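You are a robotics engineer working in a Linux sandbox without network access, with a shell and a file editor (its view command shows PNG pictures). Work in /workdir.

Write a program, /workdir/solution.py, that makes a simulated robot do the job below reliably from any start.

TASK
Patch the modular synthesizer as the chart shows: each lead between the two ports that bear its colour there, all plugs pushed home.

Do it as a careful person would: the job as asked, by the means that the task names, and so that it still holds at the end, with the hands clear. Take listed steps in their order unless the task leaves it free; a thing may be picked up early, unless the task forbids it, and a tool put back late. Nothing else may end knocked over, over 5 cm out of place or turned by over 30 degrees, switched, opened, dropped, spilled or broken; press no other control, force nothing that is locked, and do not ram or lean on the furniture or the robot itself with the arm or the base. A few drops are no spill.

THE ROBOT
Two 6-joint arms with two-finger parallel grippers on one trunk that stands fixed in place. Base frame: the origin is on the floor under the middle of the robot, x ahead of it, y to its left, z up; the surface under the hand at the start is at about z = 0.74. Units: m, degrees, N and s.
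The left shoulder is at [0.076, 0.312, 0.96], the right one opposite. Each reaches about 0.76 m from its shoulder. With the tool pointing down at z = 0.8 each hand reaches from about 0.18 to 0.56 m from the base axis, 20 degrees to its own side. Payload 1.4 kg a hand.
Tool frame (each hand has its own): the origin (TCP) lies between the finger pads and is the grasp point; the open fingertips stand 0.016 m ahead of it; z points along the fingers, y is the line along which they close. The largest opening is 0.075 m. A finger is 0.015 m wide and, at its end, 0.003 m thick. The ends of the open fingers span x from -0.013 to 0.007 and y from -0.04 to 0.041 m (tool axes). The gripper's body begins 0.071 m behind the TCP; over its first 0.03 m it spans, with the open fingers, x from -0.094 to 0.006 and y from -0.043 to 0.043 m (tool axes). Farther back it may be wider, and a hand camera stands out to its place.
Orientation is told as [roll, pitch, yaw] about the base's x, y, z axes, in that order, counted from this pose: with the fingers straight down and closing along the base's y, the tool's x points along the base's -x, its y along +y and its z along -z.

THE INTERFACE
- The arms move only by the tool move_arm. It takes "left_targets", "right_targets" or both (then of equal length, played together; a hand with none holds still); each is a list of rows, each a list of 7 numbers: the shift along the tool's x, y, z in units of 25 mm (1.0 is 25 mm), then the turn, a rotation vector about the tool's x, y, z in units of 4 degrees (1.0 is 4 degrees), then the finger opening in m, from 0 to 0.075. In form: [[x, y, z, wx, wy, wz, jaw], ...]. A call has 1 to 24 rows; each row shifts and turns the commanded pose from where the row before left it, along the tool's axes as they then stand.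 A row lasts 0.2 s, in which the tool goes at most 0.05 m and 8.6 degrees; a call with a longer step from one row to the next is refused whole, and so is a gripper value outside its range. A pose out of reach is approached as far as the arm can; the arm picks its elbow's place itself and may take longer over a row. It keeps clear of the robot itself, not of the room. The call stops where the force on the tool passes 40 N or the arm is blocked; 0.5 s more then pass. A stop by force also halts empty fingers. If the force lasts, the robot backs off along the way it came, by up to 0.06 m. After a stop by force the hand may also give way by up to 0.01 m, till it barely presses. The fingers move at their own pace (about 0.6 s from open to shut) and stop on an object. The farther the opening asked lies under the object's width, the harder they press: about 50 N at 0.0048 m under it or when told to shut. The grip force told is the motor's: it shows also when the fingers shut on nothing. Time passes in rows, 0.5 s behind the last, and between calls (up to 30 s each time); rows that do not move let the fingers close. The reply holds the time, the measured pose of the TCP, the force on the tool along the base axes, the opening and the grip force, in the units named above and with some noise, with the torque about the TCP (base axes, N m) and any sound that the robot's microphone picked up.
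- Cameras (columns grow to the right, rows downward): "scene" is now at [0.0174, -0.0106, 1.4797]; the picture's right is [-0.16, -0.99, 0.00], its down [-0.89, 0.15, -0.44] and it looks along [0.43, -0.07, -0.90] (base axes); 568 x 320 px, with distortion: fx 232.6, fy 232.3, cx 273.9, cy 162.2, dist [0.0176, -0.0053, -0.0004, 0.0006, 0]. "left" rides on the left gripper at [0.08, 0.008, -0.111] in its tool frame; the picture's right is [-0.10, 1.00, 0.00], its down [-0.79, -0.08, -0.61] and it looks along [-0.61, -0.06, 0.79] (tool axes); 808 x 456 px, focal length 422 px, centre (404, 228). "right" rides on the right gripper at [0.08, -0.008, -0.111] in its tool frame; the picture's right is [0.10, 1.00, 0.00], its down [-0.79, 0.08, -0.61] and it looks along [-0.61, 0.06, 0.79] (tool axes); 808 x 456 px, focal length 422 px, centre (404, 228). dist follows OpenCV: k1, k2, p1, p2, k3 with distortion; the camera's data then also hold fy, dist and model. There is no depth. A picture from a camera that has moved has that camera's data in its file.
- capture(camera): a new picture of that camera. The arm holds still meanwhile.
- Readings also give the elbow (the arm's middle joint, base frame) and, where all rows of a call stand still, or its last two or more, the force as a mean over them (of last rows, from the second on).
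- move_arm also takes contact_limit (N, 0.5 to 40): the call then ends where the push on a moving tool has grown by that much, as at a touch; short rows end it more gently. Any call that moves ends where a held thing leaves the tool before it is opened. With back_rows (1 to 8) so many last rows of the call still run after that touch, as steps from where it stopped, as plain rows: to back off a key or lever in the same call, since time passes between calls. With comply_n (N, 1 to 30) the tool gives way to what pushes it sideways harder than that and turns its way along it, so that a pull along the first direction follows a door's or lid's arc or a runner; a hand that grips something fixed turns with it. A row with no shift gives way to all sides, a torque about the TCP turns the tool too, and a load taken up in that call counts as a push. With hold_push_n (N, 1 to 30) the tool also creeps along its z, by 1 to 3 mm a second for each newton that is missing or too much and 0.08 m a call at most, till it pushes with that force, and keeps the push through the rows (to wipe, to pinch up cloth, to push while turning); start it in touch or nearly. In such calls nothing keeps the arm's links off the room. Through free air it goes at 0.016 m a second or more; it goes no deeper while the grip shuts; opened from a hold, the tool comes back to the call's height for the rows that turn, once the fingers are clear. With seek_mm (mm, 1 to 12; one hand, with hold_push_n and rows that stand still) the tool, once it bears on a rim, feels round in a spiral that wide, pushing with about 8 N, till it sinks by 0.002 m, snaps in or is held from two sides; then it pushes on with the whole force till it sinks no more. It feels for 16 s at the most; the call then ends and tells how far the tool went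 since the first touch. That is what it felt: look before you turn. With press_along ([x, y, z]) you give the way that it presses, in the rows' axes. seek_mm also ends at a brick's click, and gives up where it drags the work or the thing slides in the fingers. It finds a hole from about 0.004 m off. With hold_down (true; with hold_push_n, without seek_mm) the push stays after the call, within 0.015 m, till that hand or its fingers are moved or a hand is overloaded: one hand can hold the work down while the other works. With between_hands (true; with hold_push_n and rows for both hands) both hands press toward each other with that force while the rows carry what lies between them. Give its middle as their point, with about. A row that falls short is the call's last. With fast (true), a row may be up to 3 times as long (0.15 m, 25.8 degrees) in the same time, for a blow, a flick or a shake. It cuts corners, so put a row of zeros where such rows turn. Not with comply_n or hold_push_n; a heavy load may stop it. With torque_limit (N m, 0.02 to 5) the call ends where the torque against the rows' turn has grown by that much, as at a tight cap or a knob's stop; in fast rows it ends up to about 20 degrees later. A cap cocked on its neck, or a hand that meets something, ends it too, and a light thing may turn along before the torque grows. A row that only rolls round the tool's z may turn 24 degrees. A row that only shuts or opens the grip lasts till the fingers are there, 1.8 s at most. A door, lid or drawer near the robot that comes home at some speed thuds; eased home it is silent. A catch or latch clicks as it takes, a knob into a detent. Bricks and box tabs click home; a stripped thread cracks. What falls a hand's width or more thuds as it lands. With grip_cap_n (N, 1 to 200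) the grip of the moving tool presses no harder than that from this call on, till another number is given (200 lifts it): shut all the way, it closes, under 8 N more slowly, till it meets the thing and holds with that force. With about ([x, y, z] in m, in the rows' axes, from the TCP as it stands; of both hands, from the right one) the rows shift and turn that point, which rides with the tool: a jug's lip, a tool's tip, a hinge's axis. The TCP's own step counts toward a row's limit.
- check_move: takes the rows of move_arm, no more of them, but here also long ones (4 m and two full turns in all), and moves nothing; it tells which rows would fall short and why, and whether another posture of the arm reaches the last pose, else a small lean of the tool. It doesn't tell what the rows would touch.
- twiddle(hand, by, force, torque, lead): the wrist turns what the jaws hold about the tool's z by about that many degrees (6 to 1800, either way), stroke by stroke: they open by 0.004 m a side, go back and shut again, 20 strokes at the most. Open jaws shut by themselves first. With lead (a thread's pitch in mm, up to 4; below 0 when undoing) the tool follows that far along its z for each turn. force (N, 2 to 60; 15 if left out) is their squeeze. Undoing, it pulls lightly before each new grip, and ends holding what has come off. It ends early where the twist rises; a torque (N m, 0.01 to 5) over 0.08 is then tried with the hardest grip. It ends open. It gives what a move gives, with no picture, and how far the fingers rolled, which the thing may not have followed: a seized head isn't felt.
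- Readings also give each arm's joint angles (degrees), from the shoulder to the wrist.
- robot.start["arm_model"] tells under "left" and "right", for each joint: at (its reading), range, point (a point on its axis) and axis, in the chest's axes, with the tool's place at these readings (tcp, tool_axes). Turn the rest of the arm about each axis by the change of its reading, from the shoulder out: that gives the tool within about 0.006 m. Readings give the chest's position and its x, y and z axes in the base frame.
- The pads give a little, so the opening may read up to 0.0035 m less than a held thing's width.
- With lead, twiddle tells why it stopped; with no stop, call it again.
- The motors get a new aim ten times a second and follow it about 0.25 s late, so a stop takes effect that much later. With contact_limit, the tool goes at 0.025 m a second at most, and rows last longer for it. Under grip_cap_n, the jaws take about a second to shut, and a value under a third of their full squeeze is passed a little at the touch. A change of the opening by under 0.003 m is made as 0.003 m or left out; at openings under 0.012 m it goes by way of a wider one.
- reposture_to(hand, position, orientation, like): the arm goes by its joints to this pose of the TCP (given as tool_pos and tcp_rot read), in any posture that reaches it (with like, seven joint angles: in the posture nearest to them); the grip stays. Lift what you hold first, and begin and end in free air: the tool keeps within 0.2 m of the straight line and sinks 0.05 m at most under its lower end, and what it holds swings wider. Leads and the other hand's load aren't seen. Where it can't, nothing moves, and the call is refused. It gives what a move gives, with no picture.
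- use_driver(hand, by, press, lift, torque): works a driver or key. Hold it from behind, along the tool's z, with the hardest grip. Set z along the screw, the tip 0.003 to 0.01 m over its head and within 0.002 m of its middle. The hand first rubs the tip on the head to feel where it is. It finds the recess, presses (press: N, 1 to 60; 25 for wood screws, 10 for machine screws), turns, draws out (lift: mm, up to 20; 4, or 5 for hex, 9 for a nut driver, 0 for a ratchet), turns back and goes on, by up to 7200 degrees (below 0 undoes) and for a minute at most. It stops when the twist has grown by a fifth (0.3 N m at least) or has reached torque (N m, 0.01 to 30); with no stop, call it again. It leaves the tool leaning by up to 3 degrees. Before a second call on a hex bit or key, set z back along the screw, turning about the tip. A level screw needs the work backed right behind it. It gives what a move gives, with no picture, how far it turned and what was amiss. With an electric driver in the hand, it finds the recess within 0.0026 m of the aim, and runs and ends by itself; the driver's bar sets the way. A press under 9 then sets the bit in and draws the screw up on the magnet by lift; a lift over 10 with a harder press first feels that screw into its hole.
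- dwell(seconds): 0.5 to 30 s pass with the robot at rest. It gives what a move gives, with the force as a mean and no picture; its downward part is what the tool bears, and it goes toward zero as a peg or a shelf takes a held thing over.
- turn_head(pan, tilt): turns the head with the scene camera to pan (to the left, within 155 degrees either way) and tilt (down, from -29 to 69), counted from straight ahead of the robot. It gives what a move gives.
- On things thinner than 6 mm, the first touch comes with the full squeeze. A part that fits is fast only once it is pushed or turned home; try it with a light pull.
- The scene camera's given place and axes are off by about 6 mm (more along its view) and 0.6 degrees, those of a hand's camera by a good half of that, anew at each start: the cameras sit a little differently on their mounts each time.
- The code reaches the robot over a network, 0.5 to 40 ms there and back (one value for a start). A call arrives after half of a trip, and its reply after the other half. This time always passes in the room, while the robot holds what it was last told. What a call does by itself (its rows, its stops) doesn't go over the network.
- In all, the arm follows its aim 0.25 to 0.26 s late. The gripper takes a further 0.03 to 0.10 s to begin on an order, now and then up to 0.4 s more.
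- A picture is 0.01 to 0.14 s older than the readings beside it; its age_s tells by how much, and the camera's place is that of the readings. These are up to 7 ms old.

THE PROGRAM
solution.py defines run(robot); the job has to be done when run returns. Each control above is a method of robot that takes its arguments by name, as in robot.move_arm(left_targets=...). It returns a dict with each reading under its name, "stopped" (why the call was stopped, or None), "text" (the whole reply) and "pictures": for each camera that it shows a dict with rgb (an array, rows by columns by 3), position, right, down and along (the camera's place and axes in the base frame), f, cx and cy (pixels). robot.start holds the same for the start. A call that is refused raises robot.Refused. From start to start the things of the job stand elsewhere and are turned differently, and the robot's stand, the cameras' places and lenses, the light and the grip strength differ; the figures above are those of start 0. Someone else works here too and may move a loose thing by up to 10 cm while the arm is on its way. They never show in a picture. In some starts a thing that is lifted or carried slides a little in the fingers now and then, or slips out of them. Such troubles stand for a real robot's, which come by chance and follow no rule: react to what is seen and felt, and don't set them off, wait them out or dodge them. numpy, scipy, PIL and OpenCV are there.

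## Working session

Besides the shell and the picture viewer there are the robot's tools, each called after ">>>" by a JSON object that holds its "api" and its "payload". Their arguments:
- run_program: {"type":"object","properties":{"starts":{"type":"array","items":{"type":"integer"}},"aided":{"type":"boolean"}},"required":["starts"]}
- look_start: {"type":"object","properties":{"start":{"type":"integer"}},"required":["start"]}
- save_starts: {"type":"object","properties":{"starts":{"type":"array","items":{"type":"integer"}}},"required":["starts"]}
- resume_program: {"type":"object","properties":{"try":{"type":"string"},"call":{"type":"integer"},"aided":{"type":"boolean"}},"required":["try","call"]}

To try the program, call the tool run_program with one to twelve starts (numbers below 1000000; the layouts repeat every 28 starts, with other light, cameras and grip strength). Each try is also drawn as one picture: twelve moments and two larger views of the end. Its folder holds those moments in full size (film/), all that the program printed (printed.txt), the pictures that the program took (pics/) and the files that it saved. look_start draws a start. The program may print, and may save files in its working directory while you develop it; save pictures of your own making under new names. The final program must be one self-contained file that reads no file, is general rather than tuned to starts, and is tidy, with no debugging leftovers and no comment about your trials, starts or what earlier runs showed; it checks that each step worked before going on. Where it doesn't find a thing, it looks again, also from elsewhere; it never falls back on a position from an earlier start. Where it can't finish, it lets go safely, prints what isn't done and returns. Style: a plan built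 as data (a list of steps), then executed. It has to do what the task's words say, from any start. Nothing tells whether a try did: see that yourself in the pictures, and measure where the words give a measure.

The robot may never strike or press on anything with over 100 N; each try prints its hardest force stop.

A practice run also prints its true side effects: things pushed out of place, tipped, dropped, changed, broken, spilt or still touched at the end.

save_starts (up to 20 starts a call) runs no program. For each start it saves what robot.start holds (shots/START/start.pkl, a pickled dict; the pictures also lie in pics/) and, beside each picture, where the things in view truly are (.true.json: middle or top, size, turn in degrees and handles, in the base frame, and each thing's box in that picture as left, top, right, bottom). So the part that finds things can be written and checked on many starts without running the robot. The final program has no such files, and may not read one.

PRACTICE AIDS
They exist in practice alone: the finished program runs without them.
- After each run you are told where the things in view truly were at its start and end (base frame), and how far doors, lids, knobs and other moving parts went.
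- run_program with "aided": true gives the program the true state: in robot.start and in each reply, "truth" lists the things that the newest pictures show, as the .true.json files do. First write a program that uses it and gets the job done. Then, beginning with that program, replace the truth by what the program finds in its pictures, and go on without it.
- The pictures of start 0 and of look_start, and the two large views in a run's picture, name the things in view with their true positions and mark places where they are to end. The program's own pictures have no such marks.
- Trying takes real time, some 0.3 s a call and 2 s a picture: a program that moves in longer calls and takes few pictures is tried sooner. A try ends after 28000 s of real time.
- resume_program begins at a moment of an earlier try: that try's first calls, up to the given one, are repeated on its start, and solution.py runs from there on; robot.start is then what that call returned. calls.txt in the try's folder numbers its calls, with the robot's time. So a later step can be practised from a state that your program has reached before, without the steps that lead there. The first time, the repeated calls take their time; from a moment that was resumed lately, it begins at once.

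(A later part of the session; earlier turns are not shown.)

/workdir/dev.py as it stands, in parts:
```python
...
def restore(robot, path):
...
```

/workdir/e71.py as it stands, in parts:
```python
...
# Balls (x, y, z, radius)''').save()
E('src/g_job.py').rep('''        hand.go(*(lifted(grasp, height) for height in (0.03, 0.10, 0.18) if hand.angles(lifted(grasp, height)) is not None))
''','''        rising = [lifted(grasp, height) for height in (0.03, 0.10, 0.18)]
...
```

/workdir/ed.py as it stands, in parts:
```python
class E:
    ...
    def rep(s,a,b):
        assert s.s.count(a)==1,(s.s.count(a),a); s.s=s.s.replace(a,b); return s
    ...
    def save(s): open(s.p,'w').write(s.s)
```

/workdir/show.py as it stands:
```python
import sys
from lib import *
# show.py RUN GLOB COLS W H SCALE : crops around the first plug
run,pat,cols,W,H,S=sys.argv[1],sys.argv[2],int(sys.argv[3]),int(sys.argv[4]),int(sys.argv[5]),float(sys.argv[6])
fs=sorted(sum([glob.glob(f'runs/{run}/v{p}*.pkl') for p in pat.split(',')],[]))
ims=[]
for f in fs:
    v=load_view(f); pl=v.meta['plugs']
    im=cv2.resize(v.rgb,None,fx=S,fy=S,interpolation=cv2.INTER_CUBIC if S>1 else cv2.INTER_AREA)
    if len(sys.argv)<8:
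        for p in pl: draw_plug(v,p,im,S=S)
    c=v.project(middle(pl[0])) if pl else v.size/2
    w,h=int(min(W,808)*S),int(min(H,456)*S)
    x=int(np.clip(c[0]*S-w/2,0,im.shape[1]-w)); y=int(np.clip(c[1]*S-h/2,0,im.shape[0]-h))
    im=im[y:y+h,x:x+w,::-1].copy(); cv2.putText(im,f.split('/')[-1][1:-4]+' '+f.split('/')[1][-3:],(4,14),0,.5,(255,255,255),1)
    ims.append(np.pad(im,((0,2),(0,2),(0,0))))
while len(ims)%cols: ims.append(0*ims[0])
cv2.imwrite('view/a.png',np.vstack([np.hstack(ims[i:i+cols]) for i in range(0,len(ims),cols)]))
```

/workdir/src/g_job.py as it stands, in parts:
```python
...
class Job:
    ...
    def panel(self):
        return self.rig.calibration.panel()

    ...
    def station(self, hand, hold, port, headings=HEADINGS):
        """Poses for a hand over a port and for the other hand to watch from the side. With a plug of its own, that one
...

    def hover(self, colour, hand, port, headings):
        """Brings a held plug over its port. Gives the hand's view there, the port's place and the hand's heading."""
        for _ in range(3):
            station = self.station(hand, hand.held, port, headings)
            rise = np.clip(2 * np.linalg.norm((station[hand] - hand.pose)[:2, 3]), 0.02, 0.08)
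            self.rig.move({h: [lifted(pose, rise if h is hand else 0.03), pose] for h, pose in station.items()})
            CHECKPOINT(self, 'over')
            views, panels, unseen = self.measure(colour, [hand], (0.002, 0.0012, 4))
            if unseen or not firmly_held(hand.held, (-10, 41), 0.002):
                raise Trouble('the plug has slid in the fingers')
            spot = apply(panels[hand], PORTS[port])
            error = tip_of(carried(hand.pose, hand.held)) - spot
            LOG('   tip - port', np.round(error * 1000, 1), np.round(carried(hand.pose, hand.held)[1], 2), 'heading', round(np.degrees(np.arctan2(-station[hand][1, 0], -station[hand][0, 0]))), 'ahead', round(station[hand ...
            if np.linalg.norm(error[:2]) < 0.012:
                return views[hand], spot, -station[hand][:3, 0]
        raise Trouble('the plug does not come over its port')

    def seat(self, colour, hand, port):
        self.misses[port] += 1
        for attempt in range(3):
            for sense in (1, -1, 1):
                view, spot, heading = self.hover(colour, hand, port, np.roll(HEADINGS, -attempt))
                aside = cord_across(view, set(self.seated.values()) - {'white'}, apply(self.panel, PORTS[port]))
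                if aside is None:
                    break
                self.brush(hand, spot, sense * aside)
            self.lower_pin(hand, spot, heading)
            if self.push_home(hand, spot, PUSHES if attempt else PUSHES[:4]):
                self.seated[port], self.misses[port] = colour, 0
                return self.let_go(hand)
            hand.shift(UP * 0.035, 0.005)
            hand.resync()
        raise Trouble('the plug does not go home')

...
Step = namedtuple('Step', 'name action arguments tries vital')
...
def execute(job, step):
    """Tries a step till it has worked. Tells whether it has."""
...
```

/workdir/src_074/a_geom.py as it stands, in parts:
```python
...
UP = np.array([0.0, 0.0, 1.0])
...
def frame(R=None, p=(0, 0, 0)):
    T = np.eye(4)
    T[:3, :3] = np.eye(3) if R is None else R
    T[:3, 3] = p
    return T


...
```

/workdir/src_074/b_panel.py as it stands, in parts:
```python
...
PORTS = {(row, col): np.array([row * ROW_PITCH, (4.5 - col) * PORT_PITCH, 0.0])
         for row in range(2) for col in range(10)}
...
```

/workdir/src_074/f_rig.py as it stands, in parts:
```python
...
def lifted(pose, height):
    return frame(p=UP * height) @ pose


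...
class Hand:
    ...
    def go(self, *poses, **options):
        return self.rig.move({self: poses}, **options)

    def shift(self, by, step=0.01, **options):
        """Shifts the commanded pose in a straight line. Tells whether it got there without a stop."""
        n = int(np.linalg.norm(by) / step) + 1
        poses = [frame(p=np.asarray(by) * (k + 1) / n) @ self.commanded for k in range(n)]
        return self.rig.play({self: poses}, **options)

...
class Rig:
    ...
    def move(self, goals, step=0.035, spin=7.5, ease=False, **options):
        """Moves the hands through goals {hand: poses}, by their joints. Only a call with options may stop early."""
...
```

View /workdir/view/a.png

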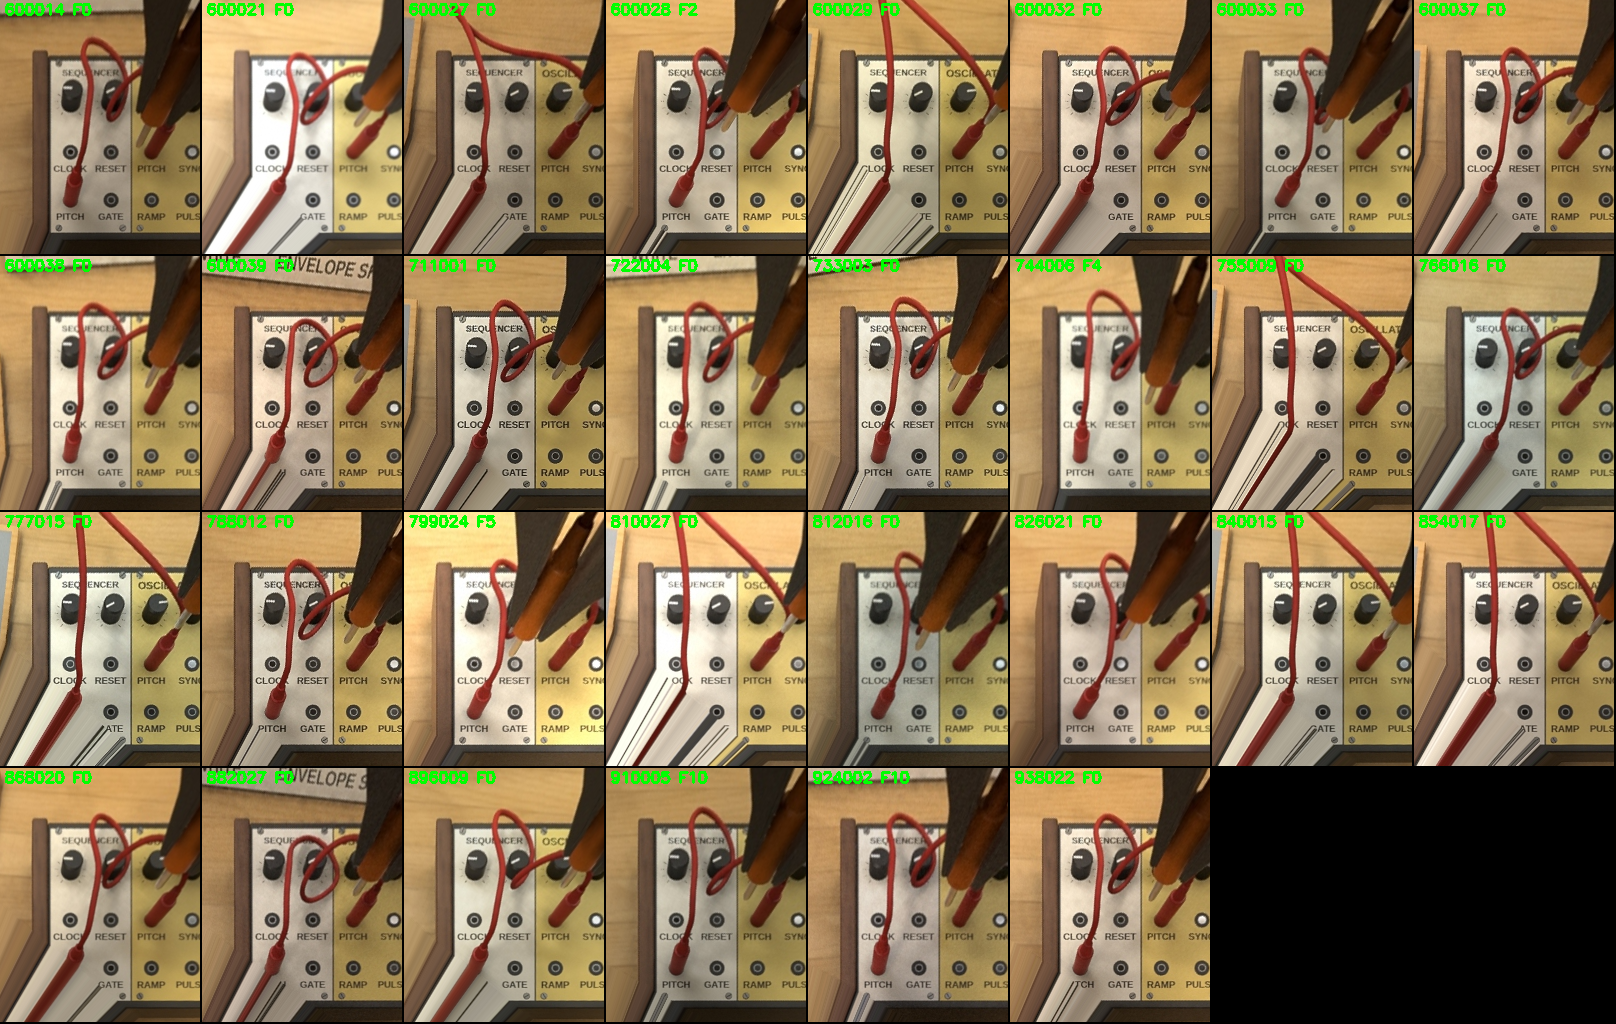

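```bash
cd /workdir; for s in 94023 10006 980003; do echo == $s; grep -v "settle\|arrived\|dwell\|travel\|capture\|standing\|    fit" runs/074_start$s/log.txt | grep -B24 -m1 "MOVED" | sed "s/'about': \[[^]]*\]//" | cut -c1-200; done
```

```text
== 94023
#234 move_arm t=277.4  R 1 [0.3976, 0.0303, 0.829] F[-0.7, 0.0, 2.0] w0.0097/52.2  
#235 move_arm t=280.0 {'contact_limit': 8} R 10 [0.3974, 0.031, 0.8171] F[-0.9, -2.3, 2.5] w0.0097/51.9 stopped in row 10 (right hand): the force on the tool changed by as much as was asked; the comma
   nose 4.9 [-0.4  0.4 -8.9]
#236 move_arm t=282.2 {'hold_push_n': 24, } R 8 [0.3962, 0.031, 0.811] F[-7.3, -7.7, 24.6] w0.0097/51.4  
   nose -1.2 False
#237 move_arm t=284.3 {'hold_push_n': 30, } R 8 [0.395, 0.0302, 0.8063] F[-8.0, -8.3, 29.7] w0.0097/51.8  
   nose -5.9 False
#238 move_arm t=286.5 {'hold_push_n': 30, } R 8 [0.3958, 0.0291, 0.8046] F[-9.9, -8.7, 30.2] w0.0097/52.2  
   nose -6.8 False
#239 move_arm t=288.6 {'hold_push_n': 30, } R 8 [0.3975, 0.0302, 0.8043] F[-11.3, -8.7, 31.4] w0.0097/52.0  
   nose -8.3 False
#240 move_arm t=290.8  R 8 [0.3986, 0.0324, 0.8172] F[-0.1, -2.2, -14.3] w0.0097/52.0  
#241 move_arm t=292.0  L 3 [0.4279, 0.2011, 0.8765] F[-0.3, -1.1, 1.1] w0.0197/0.1 R 3 [0.3996, 0.0291, 0.8448] F[-0.6, 0.1, 2.1] w0.0097/52.1  
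CHECKPOINT over 241
   panel left not found
   panel right not found
   panel left not found
   panel right not found
TROUBLE the panel is not to be seen Trouble
CHECKPOINT trouble 244
#245 move_arm t=294.8 {'grip_cap_n': 200} L 1 [0.4271, 0.2014, 0.8758] F[0.0, 0.6, 1.1] w0.0227/0.1  
#246 move_arm t=295.5 {'grip_cap_n': 200} R 1 [0.3995, 0.0289, 0.8445] F[0.0, -1.1, 0.6] w0.0097/52.4  
#247 move_arm t=296.9  L 4 [0.4274, 0.2015, 0.9156] F[-0.5, 0.7, -1.9] w0.0227/0.2 R 4 [0.3989, 0.0275, 0.9188] F[-0.6, 0.7, -1.4] w0.0097/52.0  
#248 move_arm t=298.8  L 5 [0.3317, 0.1163, 0.8684] F[-0.3, 0.0, 2.1] w0.0227/0.1 R 5 [0.4065, -0.0749, 0.8794] F[0.1, -0.8, 1.2] w0.0097/51.8  
   PANEL MOVED [ 0.365  -0.0529  0.7877]
== 10006
#211 move_arm t=263.4  R 1 [0.3884, 0.0216, 0.8272] F[-2.9, -2.8, -0.8] w0.0099/60.1  
#212 move_arm t=264.2  R 1 [0.3872, 0.0196, 0.8246] F[3.3, 4.5, -0.4] w0.0099/59.7  
#213 move_arm t=264.9  R 1 [0.3929, 0.0147, 0.8259] F[-0.2, -0.6, -0.9] w0.0099/59.6  
#214 move_arm t=265.7  R 1 [0.3954, 0.0142, 0.8276] F[-1.2, -1.0, -0.5] w0.0099/60.0  
#215 move_arm t=266.4  R 1 [0.393, 0.0153, 0.8319] F[0.1, -0.4, -0.5] w0.0099/60.3  
#216 move_arm t=267.2  R 1 [0.3921, 0.0153, 0.8343] F[2.9, 2.9, -0.4] w0.0099/60.4  
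#217 move_arm t=267.9  R 1 [0.3832, 0.0195, 0.8321] F[1.5, 0.6, 0.2] w0.0099/60.1  
#218 move_arm t=268.7  R 1 [0.3853, 0.0226, 0.8341] F[-3.1, -2.6, -1.3] w0.0099/59.4  
#219 move_arm t=269.5  R 1 [0.3838, 0.0213, 0.8319] F[3.0, 2.5, 0.0] w0.0099/60.0  
#220 move_arm t=270.3  R 1 [0.3842, 0.0205, 0.8288] F[-0.8, -0.3, 1.0] w0.0099/59.5  
#221 move_arm t=271.0  R 1 [0.3847, 0.0213, 0.8271] F[-0.9, 0.5, 1.6] w0.0099/59.4  
#222 move_arm t=273.2 {'contact_limit': 8} R 10 [0.3849, 0.0216, 0.8185] F[1.6, 0.7, -1.6] w0.0099/59.9 stopped in row 8 (right hand): the force on the tool changed by as much as was asked; the comman
   nose 7.0 [ 0.4 -0.2 -6.8]
#223 move_arm t=275.4 {'hold_push_n': 24, } R 8 [0.3837, 0.0217, 0.8106] F[-2.9, -2.6, 23.7] w0.0099/60.2  
   nose -0.8 False
#224 move_arm t=277.5 {'hold_push_n': 30, } R 8 [0.3841, 0.0214, 0.8053] F[-6.0, -5.3, 28.4] w0.0099/60.0  
   nose -6.1 False
#225 move_arm t=279.6 {'hold_push_n': 30, } R 8 [0.3839, 0.0211, 0.8034] F[-5.9, -6.5, 31.2] w0.0099/60.2  
   nose -7.1 False
#226 move_arm t=281.8 {'hold_push_n': 30, } R 8 [0.3855, 0.0213, 0.8039] F[-4.9, -6.3, 31.7] w0.0099/59.8  
   nose -8.2 False
#227 move_arm t=284.0  R 8 [0.3872, 0.0239, 0.8155] F[-2.3, -3.8, -13.4] w0.0099/60.2  
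#228 move_arm t=285.2  L 3 [0.411, 0.1903, 0.8778] F[-0.3, 0.1, 0.7] w0.0198/0.0 R 3 [0.3855, 0.0178, 0.8439] F[-0.3, -0.3, 1.2] w0.0099/60.1  
CHECKPOINT over 228
   PANEL MOVED [ 0.3453 -0.0512  0.788 ]
== 980003
#203 move_arm t=247.7  R 1 [0.4088, 0.0065, 0.825] F[2.6, 3.1, 0.0] w0.0099/58.0  
#204 move_arm t=248.4  R 1 [0.4094, 0.0059, 0.8252] F[0.3, 1.5, -2.1] w0.0099/57.7  
#205 move_arm t=249.1  R 1 [0.4083, 0.009, 0.8312] F[1.4, 1.5, -1.2] w0.0099/57.9  
#206 move_arm t=249.9  R 1 [0.4082, 0.0089, 0.8333] F[3.9, 3.1, -1.4] w0.0099/58.2  
#207 move_arm t=250.6  R 1 [0.4014, 0.0156, 0.8326] F[-1.3, -2.0, 0.0] w0.0099/57.5  
#208 move_arm t=251.3  R 1 [0.4009, 0.0157, 0.8316] F[-1.4, -2.7, 0.6] w0.0099/57.7  
#209 move_arm t=252.0  R 1 [0.4002, 0.015, 0.8271] F[-1.4, -0.9, 1.5] w0.0099/57.9  
#210 move_arm t=252.8  R 1 [0.4016, 0.016, 0.8265] F[-2.7, -2.1, 0.4] w0.0099/57.6  
#211 move_arm t=255.1 {'contact_limit': 8} R 10 [0.4015, 0.0152, 0.8163] F[-0.9, -1.4, 1.0] w0.0099/57.8 stopped in row 9 (right hand): the force on the tool changed by as much as was asked; the comma
   nose 6.0 [ 0.2 -0.8 -7.8]
#212 move_arm t=257.2 {'hold_push_n': 24, } R 8 [0.4014, 0.0153, 0.8098] F[-4.2, -3.6, 24.4] w0.0099/58.5  
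   nose -0.5 False
#213 move_arm t=259.4 {'hold_push_n': 30, } R 8 [0.4012, 0.0149, 0.8051] F[-6.2, -5.4, 29.3] w0.0099/57.7  
   nose -5.2 False
#214 move_arm t=261.5 {'hold_push_n': 30, } R 8 [0.4011, 0.0147, 0.8036] F[-7.6, -6.8, 31.0] w0.0099/58.4  
   nose -5.8 False
#215 move_arm t=263.6 {'hold_push_n': 30, } R 8 [0.4032, 0.0143, 0.8033] F[-10.0, -7.6, 31.1] w0.0099/57.9  
   nose -7.6 False
#216 move_arm t=265.8  R 8 [0.405, 0.0165, 0.8151] F[-0.2, -0.5, -11.8] w0.0099/57.6  
#217 move_arm t=267.1  L 3 [0.4293, 0.1847, 0.8783] F[0.6, -0.2, 0.8] w0.0198/0.0 R 3 [0.3984, 0.014, 0.8408] F[3.6, 3.4, -0.4] w0.0099/58.5  
CHECKPOINT over 217
   panel left not found
   panel right not found
   panel left not found
   PANEL MOVED [ 0.3565 -0.0609  0.7886]
```

```bash
cd /workdir; cat > e1.py <<'E'
from ed import E
e = E('src/g_job.py')
e.rep("""            hand.shift(UP * 0.035, 0.005)
""", """            hand.shift(UP * 0.055, 0.005)
""")
e.rep("""    def hover(self, colour, hand, port, headings):
""", '''    def sidestep(self, port):
        """How far beside its port a plug has to come down, lest it land on the cord from a plug in front."""
        front = (port[0] - 1, port[1])
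        if front not in self.seated:
            return np.zeros(3)
        middle_of_lead = np.mean([PORTS[end] for end in self.leads[self.seated[front]]], 0)
        return self.panel[:3, 1] * np.copysign(0.02, (PORTS[front] - middle_of_lead)[1])

    def hover(self, colour, hand, port, headings):
''')
e.rep("""            rise = np.clip(2 * np.linalg.norm((station[hand] - hand.pose)[:2, 3]), 0.02, 0.08)
            self.rig.move({h: [lifted(pose, rise if h is hand else 0.03), pose] for h, pose in station.items()})
""", """            landing = {**station, hand: frame(p=self.sidestep(port)) @ station[hand]}
            rise = np.clip(2 * np.linalg.norm((landing[hand] - hand.pose)[:2, 3]), 0.02, 0.08)
            self.rig.move({h: [lifted(pose, rise if h is hand else 0.03), pose] for h, pose in landing.items()})
            if self.sidestep(port).any():
                hand.go(station[hand], step=0.005)
""")
e.save()
E
python3 e1.py; for r in 073_start910005 073_start924002 071_start744006 071_start799024 063_start600028; do awk '/======= orange/{p=1} p' runs/$r/log.txt | grep -m1 "CHECKPOINT turned" | sed "s/^/$r /"; done
cat > x2.py <<'E'

def run(robot):
    import glob
    here = os.path.basename(os.getcwd()).split('_')[1]
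    path = {'start910005': '073_start910005/ck_%s_turned.pkl', 'start924002': '073_start924002/ck_%s_turned.pkl', 'start744006': '071_start744006/ck_%s_turned.pkl', 'start799024': '071_start799024/ck_%s_turned.pkl', 'start600028': '063_start600028/ck_%s_turned.pkl'}[here]
    n = sorted(int(f.split('ck_')[1].split('_')[0]) for f in glob.glob('/workdir/runs/' + path % '*'))[1]
    job = restore(robot, '/workdir/runs/' + path % n); rig = job.rig; L, R = job.hands
    job.misses = Counter()
    for hand, port in zip(job.hands, job.leads['orange']): job.seat('orange', hand, port)
    execute(job, Step('take the hands clear', job.finish, (), 3, True))
E
./mk.sh x2.py
```

```text
073_start910005 CHECKPOINT turned 156
073_start924002 CHECKPOINT turned 170
071_start744006 CHECKPOINT turned 166
071_start799024 CHECKPOINT turned 162
063_start600028 CHECKPOINT turned 184
```

>>> {"api": "resume_program", "payload": {"try": "073_start910005", "call": 156}}

```text
start 910005: the program ran to its end; ended at 240 s after 27 calls; force stops 0; side effects: none; picture: runs/075_start910005/film.png
truly, at the start (base frame, m): red patch lead middle [0.375, 0.355, 0.751]; red plug middle [0.349, 0.26, 0.754], turned 27.0 degrees; red plug middle [0.387, 0.257, 0.754], turned 85.0 degrees; orange patch lead middle [0.448, 0.349, 0.751]; orange plug middle [0.421, 0.254, 0.754], turned 34.0 degrees; orange plug middle [0.459, 0.251, 0.754], turned 157.0 degrees; yellow patch lead middle [0.399, -0.413, 0.751]; yellow plug middle [0.374, -0.318, 0.754], turned 95.0 degrees; yellow plug middle [0.412, -0.315, 0.754], turned 147.0 degrees; green patch lead middle [0.469, -0.409, 0.751]; green plug middle [0.444, -0.313, 0.754], turned 168.0 degrees; green plug middle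 [0.482, -0.311, 0.754], turned 25.0 degrees; blue patch lead middle [0.304, 0.361, 0.751]; blue plug middle [0.278, 0.265, 0.754], turned 33.0 degrees; blue plug middle [0.315, 0.263, 0.754], turned 45.0 degrees; purple patch lead middle [0.26, -0.422, 0.751]
truly, at the end (base frame, m): red patch lead middle [0.394, 0.047, 0.817]; red plug middle [0.337, 0.078, 0.799], turned 151.0 degrees; red plug middle [0.372, 0.016, 0.799], turned 98.0 degrees; orange patch lead middle [0.397, 0.026, 0.825]; orange plug middle [0.374, 0.077, 0.799], turned 138.0 degrees; orange plug middle [0.335, -0.013, 0.799], turned 89.0 degrees; yellow patch lead middle [0.399, -0.413, 0.751]; yellow plug middle [0.374, -0.318, 0.754], turned 95.0 degrees; yellow plug middle [0.412, -0.315, 0.754], turned 147.0 degrees; green patch lead middle [0.469, -0.409, 0.751]; green plug middle [0.444, -0.313, 0.754], turned 168.0 degrees; green plug middle [0.482, -0.311, 0.754], turned 25.0 degrees; blue patch lead middle [0.304, 0.361, 0.751]; blue plug middle [0.278, 0.265, 0.754], turned 88.0 degrees; blue plug middle [0.315, 0.263, 0.755], turned 139.0 degrees; purple patch lead middle [0.26, -0.422, 0.751]
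```

>>> {"api": "resume_program", "payload": {"try": "073_start924002", "call": 170}}

```text
start 924002: the program ran to its end; ended at 256 s after 29 calls; force stops 0; side effects: none; picture: runs/076_start924002/film.png
truly, at the start (base frame, m): red patch lead middle [0.383, 0.348, 0.751]; red plug middle [0.345, 0.258, 0.754], turned 19.0 degrees; red plug middle [0.382, 0.25, 0.754], turned 78.0 degrees; orange patch lead middle [0.455, 0.334, 0.751]; orange plug middle [0.416, 0.243, 0.754], turned 26.0 degrees; orange plug middle [0.453, 0.235, 0.754], turned 149.0 degrees; yellow patch lead middle [0.389, -0.452, 0.751]; yellow plug middle [0.382, -0.354, 0.754], turned 85.0 degrees; yellow plug middle [0.42, -0.358, 0.754], turned 136.0 degrees; green patch lead middle [0.458, -0.461, 0.751]; green plug middle [0.451, -0.362, 0.754], turned 157.0 degrees; green plug middle [0.489, -0.367, 0.754], turned 14.0 degrees; blue patch lead middle [0.314, 0.364, 0.751]; blue plug middle [0.275, 0.273, 0.754], turned 26.0 degrees; blue plug middle [0.312, 0.265, 0.754], turned 38.0 degrees; purple patch lead middle [0.25, -0.435, 0.751]
truly, at the end (base frame, m): red patch lead middle [0.419, 0.05, 0.818]; red plug middle [0.366, 0.083, 0.799], turned 136.0 degrees; red plug middle [0.397, 0.019, 0.799], turned 97.0 degrees; orange patch lead middle [0.426, 0.029, 0.824]; orange plug middle [0.403, 0.08, 0.799], turned 151.0 degrees; orange plug middle [0.359, -0.008, 0.799], turned 96.0 degrees; yellow patch lead middle [0.389, -0.452, 0.751]; yellow plug middle [0.382, -0.354, 0.754], turned 85.0 degrees; yellow plug middle [0.42, -0.358, 0.754], turned 136.0 degrees; green patch lead middle [0.458, -0.461, 0.751]; green plug middle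 [0.451, -0.362, 0.754], turned 157.0 degrees; green plug middle [0.489, -0.367, 0.754], turned 14.0 degrees; blue patch lead middle [0.314, 0.364, 0.751]; blue plug middle [0.275, 0.273, 0.754], turned 17.0 degrees; blue plug middle [0.312, 0.265, 0.755], turned 120.0 degrees; purple patch lead middle [0.25, -0.435, 0.751]
```

>>> {"api": "resume_program", "payload": {"try": "071_start744006", "call": 166}}

```text
start 744006: the program ran to its end; ended at 259 s after 32 calls; force stops 0; side effects: none; picture: runs/077_start744006/film.png
truly, at the start (base frame, m): red patch lead middle [0.371, 0.319, 0.751]; red plug middle [0.345, 0.224, 0.754], turned 27.0 degrees; red plug middle [0.382, 0.221, 0.754], turned 85.0 degrees; orange patch lead middle [0.443, 0.313, 0.751]; orange plug middle [0.416, 0.218, 0.754], turned 34.0 degrees; orange plug middle [0.454, 0.215, 0.754], turned 157.0 degrees; yellow patch lead middle [0.403, -0.438, 0.751]; yellow plug middle [0.386, -0.341, 0.754], turned 90.0 degrees; yellow plug middle [0.424, -0.342, 0.754], turned 142.0 degrees; green patch lead middle [0.473, -0.44, 0.751]; green plug middle [0.456, -0.343, 0.754], turned 163.0 degrees; green plug middle [0.494, -0.344, 0.754], turned 20.0 degrees; blue patch lead middle [0.3, 0.325, 0.751]; blue plug middle [0.273, 0.23, 0.754], turned 33.0 degrees; blue plug middle [0.311, 0.227, 0.754], turned 45.0 degrees; purple patch lead middle [0.263, -0.435, 0.751]
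truly, at the end (base frame, m): red patch lead middle [0.438, 0.055, 0.817]; red plug middle [0.386, 0.092, 0.799], turned 136.0 degrees; orange patch lead middle [0.442, 0.034, 0.823]; orange plug middle [0.422, 0.086, 0.799], turned 136.0 degrees; orange plug middle [0.372, 0.002, 0.799], turned 95.0 degrees; yellow patch lead middle [0.403, -0.438, 0.751]; yellow plug middle [0.386, -0.341, 0.754], turned 90.0 degrees; yellow plug middle [0.424, -0.342, 0.754], turned 142.0 degrees; green patch lead middle [0.473, -0.44, 0.751]; green plug middle [0.456, -0.343, 0.754], turned 163.0 degrees; green plug middle [0.494, -0.344, 0.754], turned 20.0 degrees; blue patch lead middle [0.299, 0.325, 0.751]; blue plug middle [0.272, 0.23, 0.754], turned 119.0 degrees; blue plug middle [0.31, 0.227, 0.755], turned 156.0 degrees; purple patch lead middle [0.263, -0.435, 0.751]; purple plug middle [0.246, -0.338, 0.754], turned 90.0 degrees
```

>>> {"api": "resume_program", "payload": {"try": "071_start799024", "call": 162}}

```text
start 799024: the program ran to its end; ended at 248 s after 27 calls; force stops 0; side effects: none; picture: runs/078_start799024/film.png
truly, at the start (base frame, m): red patch lead middle [0.377, 0.273, 0.751]; red plug middle [0.352, 0.178, 0.754], turned 27.0 degrees; red plug middle [0.39, 0.175, 0.754], turned 85.0 degrees; orange patch lead middle [0.45, 0.268, 0.751]; orange plug middle [0.424, 0.173, 0.754], turned 34.0 degrees; orange plug middle [0.462, 0.17, 0.754], turned 157.0 degrees; yellow patch lead middle [0.374, -0.494, 0.751]; yellow plug middle [0.363, -0.396, 0.754], turned 87.0 degrees; yellow plug middle [0.401, -0.399, 0.754], turned 139.0 degrees; green patch lead middle [0.444, -0.5, 0.751]; green plug middle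 [0.433, -0.402, 0.754], turned 160.0 degrees; green plug middle [0.471, -0.405, 0.754], turned 16.0 degrees; blue patch lead middle [0.306, 0.278, 0.751]; blue plug middle [0.28, 0.183, 0.754], turned 34.0 degrees; blue plug middle [0.318, 0.18, 0.754], turned 46.0 degrees; purple patch lead middle [0.235, -0.482, 0.751]
truly, at the end (base frame, m): red patch lead middle [0.405, -0.003, 0.818]; red plug middle [0.349, 0.026, 0.799], turned 137.0 degrees; red plug middle [0.383, -0.035, 0.799], turned 97.0 degrees; orange patch lead middle [0.396, -0.027, 0.821]; orange plug middle [0.385, 0.025, 0.799], turned 137.0 degrees; orange plug middle [0.346, -0.065, 0.799], turned 98.0 degrees; yellow patch lead middle [0.374, -0.494, 0.751]; yellow plug middle [0.363, -0.396, 0.754], turned 87.0 degrees; yellow plug middle [0.401, -0.399, 0.754], turned 139.0 degrees; green patch lead middle [0.444, -0.5, 0.751]; green plug middle [0.433, -0.402, 0.754], turned 160.0 degrees; green plug middle [0.471, -0.405, 0.754], turned 16.0 degrees; blue patch lead middle [0.306, 0.278, 0.751]; blue plug middle [0.28, 0.183, 0.755], turned 156.0 degrees; blue plug middle [0.318, 0.18, 0.755], turned 149.0 degrees; purple patch lead middle [0.235, -0.482, 0.751]
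```

```bash
cd /workdir; for d in runs/07[5-8]*; do echo $d; grep "nose\|cord\|tip -\|TROUBLE" $d/log.txt | cut -c1-100; done; python3 show.py '07[5-8]*' '*seat_orange_left' 4 200 200 2 raw
```

```text
runs/075_start910005
   tip - port [-1.   1.3 11.8] [-0.01  0.   -1.  ] heading -35 ahead 0.04
   nose 7.0 [-0.4  0.2 -6.8]
   nose -2.5 True
   tip - port [-2.5 -0.8 12.5] [-0.02  0.   -1.  ] heading 35 ahead 0.02
   nose 5.3 [ 0.4  0.3 -8.5]
   nose -2.7 True
runs/076_start924002
   tip - port [0.3 2.4 8.3] [ 0.01  0.   -1.  ] heading -35 ahead 0.04
   nose 7.3 [ 0.5  0.3 -6.5]
   nose -2.6 True
   tip - port [-2.1 -2.9 12.5] [-0.02 -0.02 -1.  ] heading 35 ahead 0.02
   nose 7.4 [ 0.4 -0.8 -6.4]
   nose -2.4 True
runs/077_start744006
   tip - port [0.5 2.1 9.7] [ 0.    0.01 -1.  ] heading -35 ahead 0.04
   nose 7.3 [-0.   0.1 -6.5]
   nose -2.7 True
   tip - port [-0.5 -3.5 12.7] [-0.   -0.01 -1.  ] heading 35 ahead 0.02
   nose 8.0 [-0.9  0.7 -5.8]
   nose -3.0 True
runs/078_start799024
   tip - port [-0.9  2.2  7. ] [ 0.    0.02 -1.  ] heading -35 ahead 0.04
   nose 13.4 [-0.  -0.6 -0.4]
   nose -0.7 True
   tip - port [-1.9 -0.7  9.7] [-0.   -0.01 -1.  ] heading 35 ahead 0.02
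   nose 5.2 [-0.2 -0.2 -8.6]
   nose -2.3 True
```

View /workdir/view/a.png

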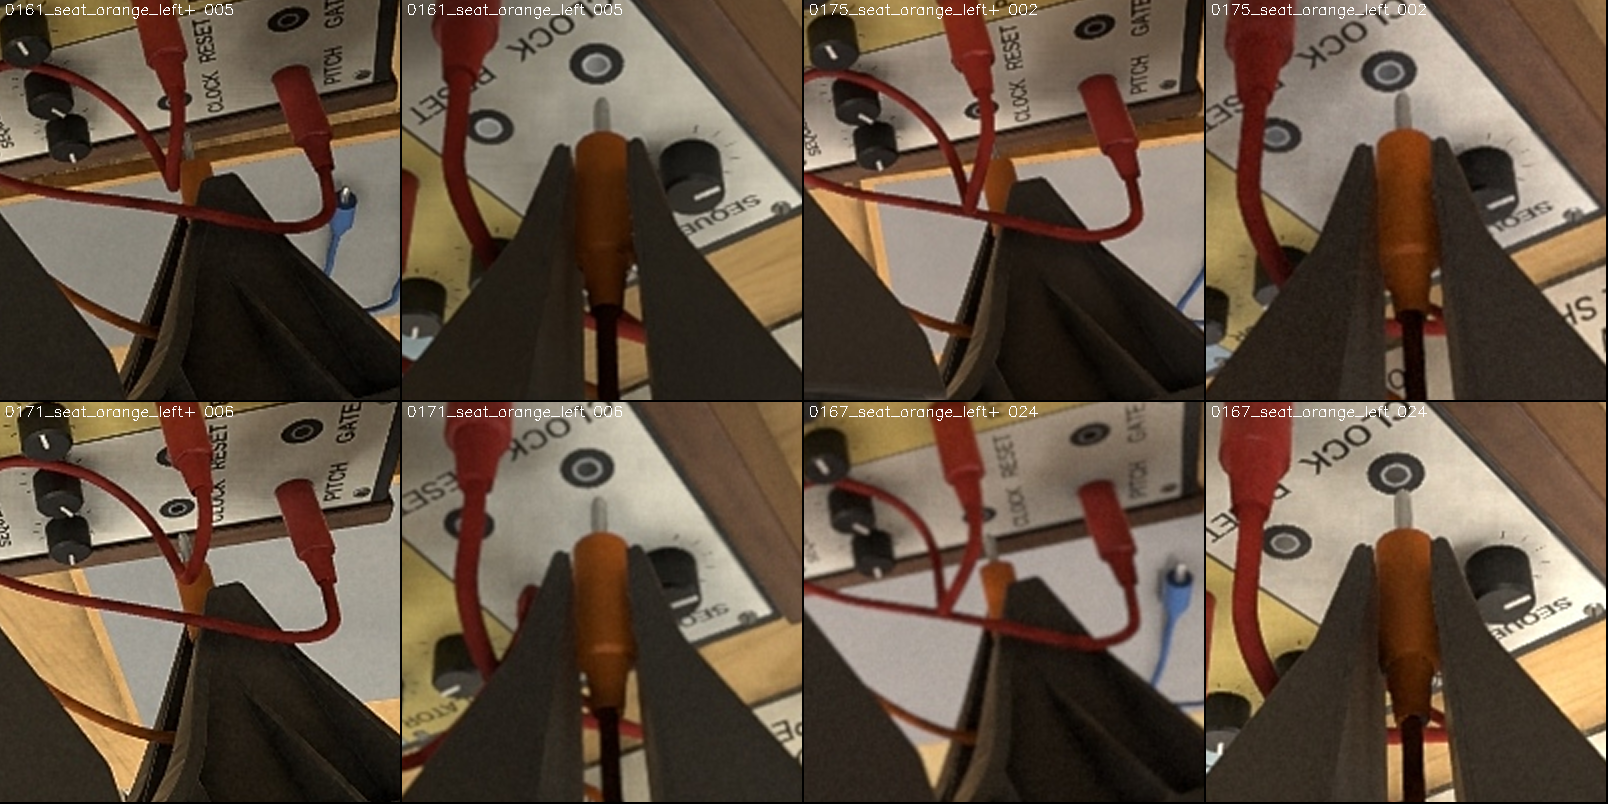

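```bash
cd /workdir && cp -r src src_079 && cat final.py && python3 final.py && wc solution.py && awk 'length>120' solution.py | wc -l
```

```text
import glob, re
lines = ''.join(open(f).read() for f in sorted(glob.glob('/workdir/src/*.py'))).split('\n')
dev = re.compile(r'\b(LOG|KEEP|CHECKPOINT|DEV_TROUBLE)\(')
text = '\n'.join(l for l in lines if not dev.search(l)).replace('Counted(robot)', 'robot')
open('/workdir/solution.py', 'w').write(text)
 1909 11471 95178 solution.py
0
```

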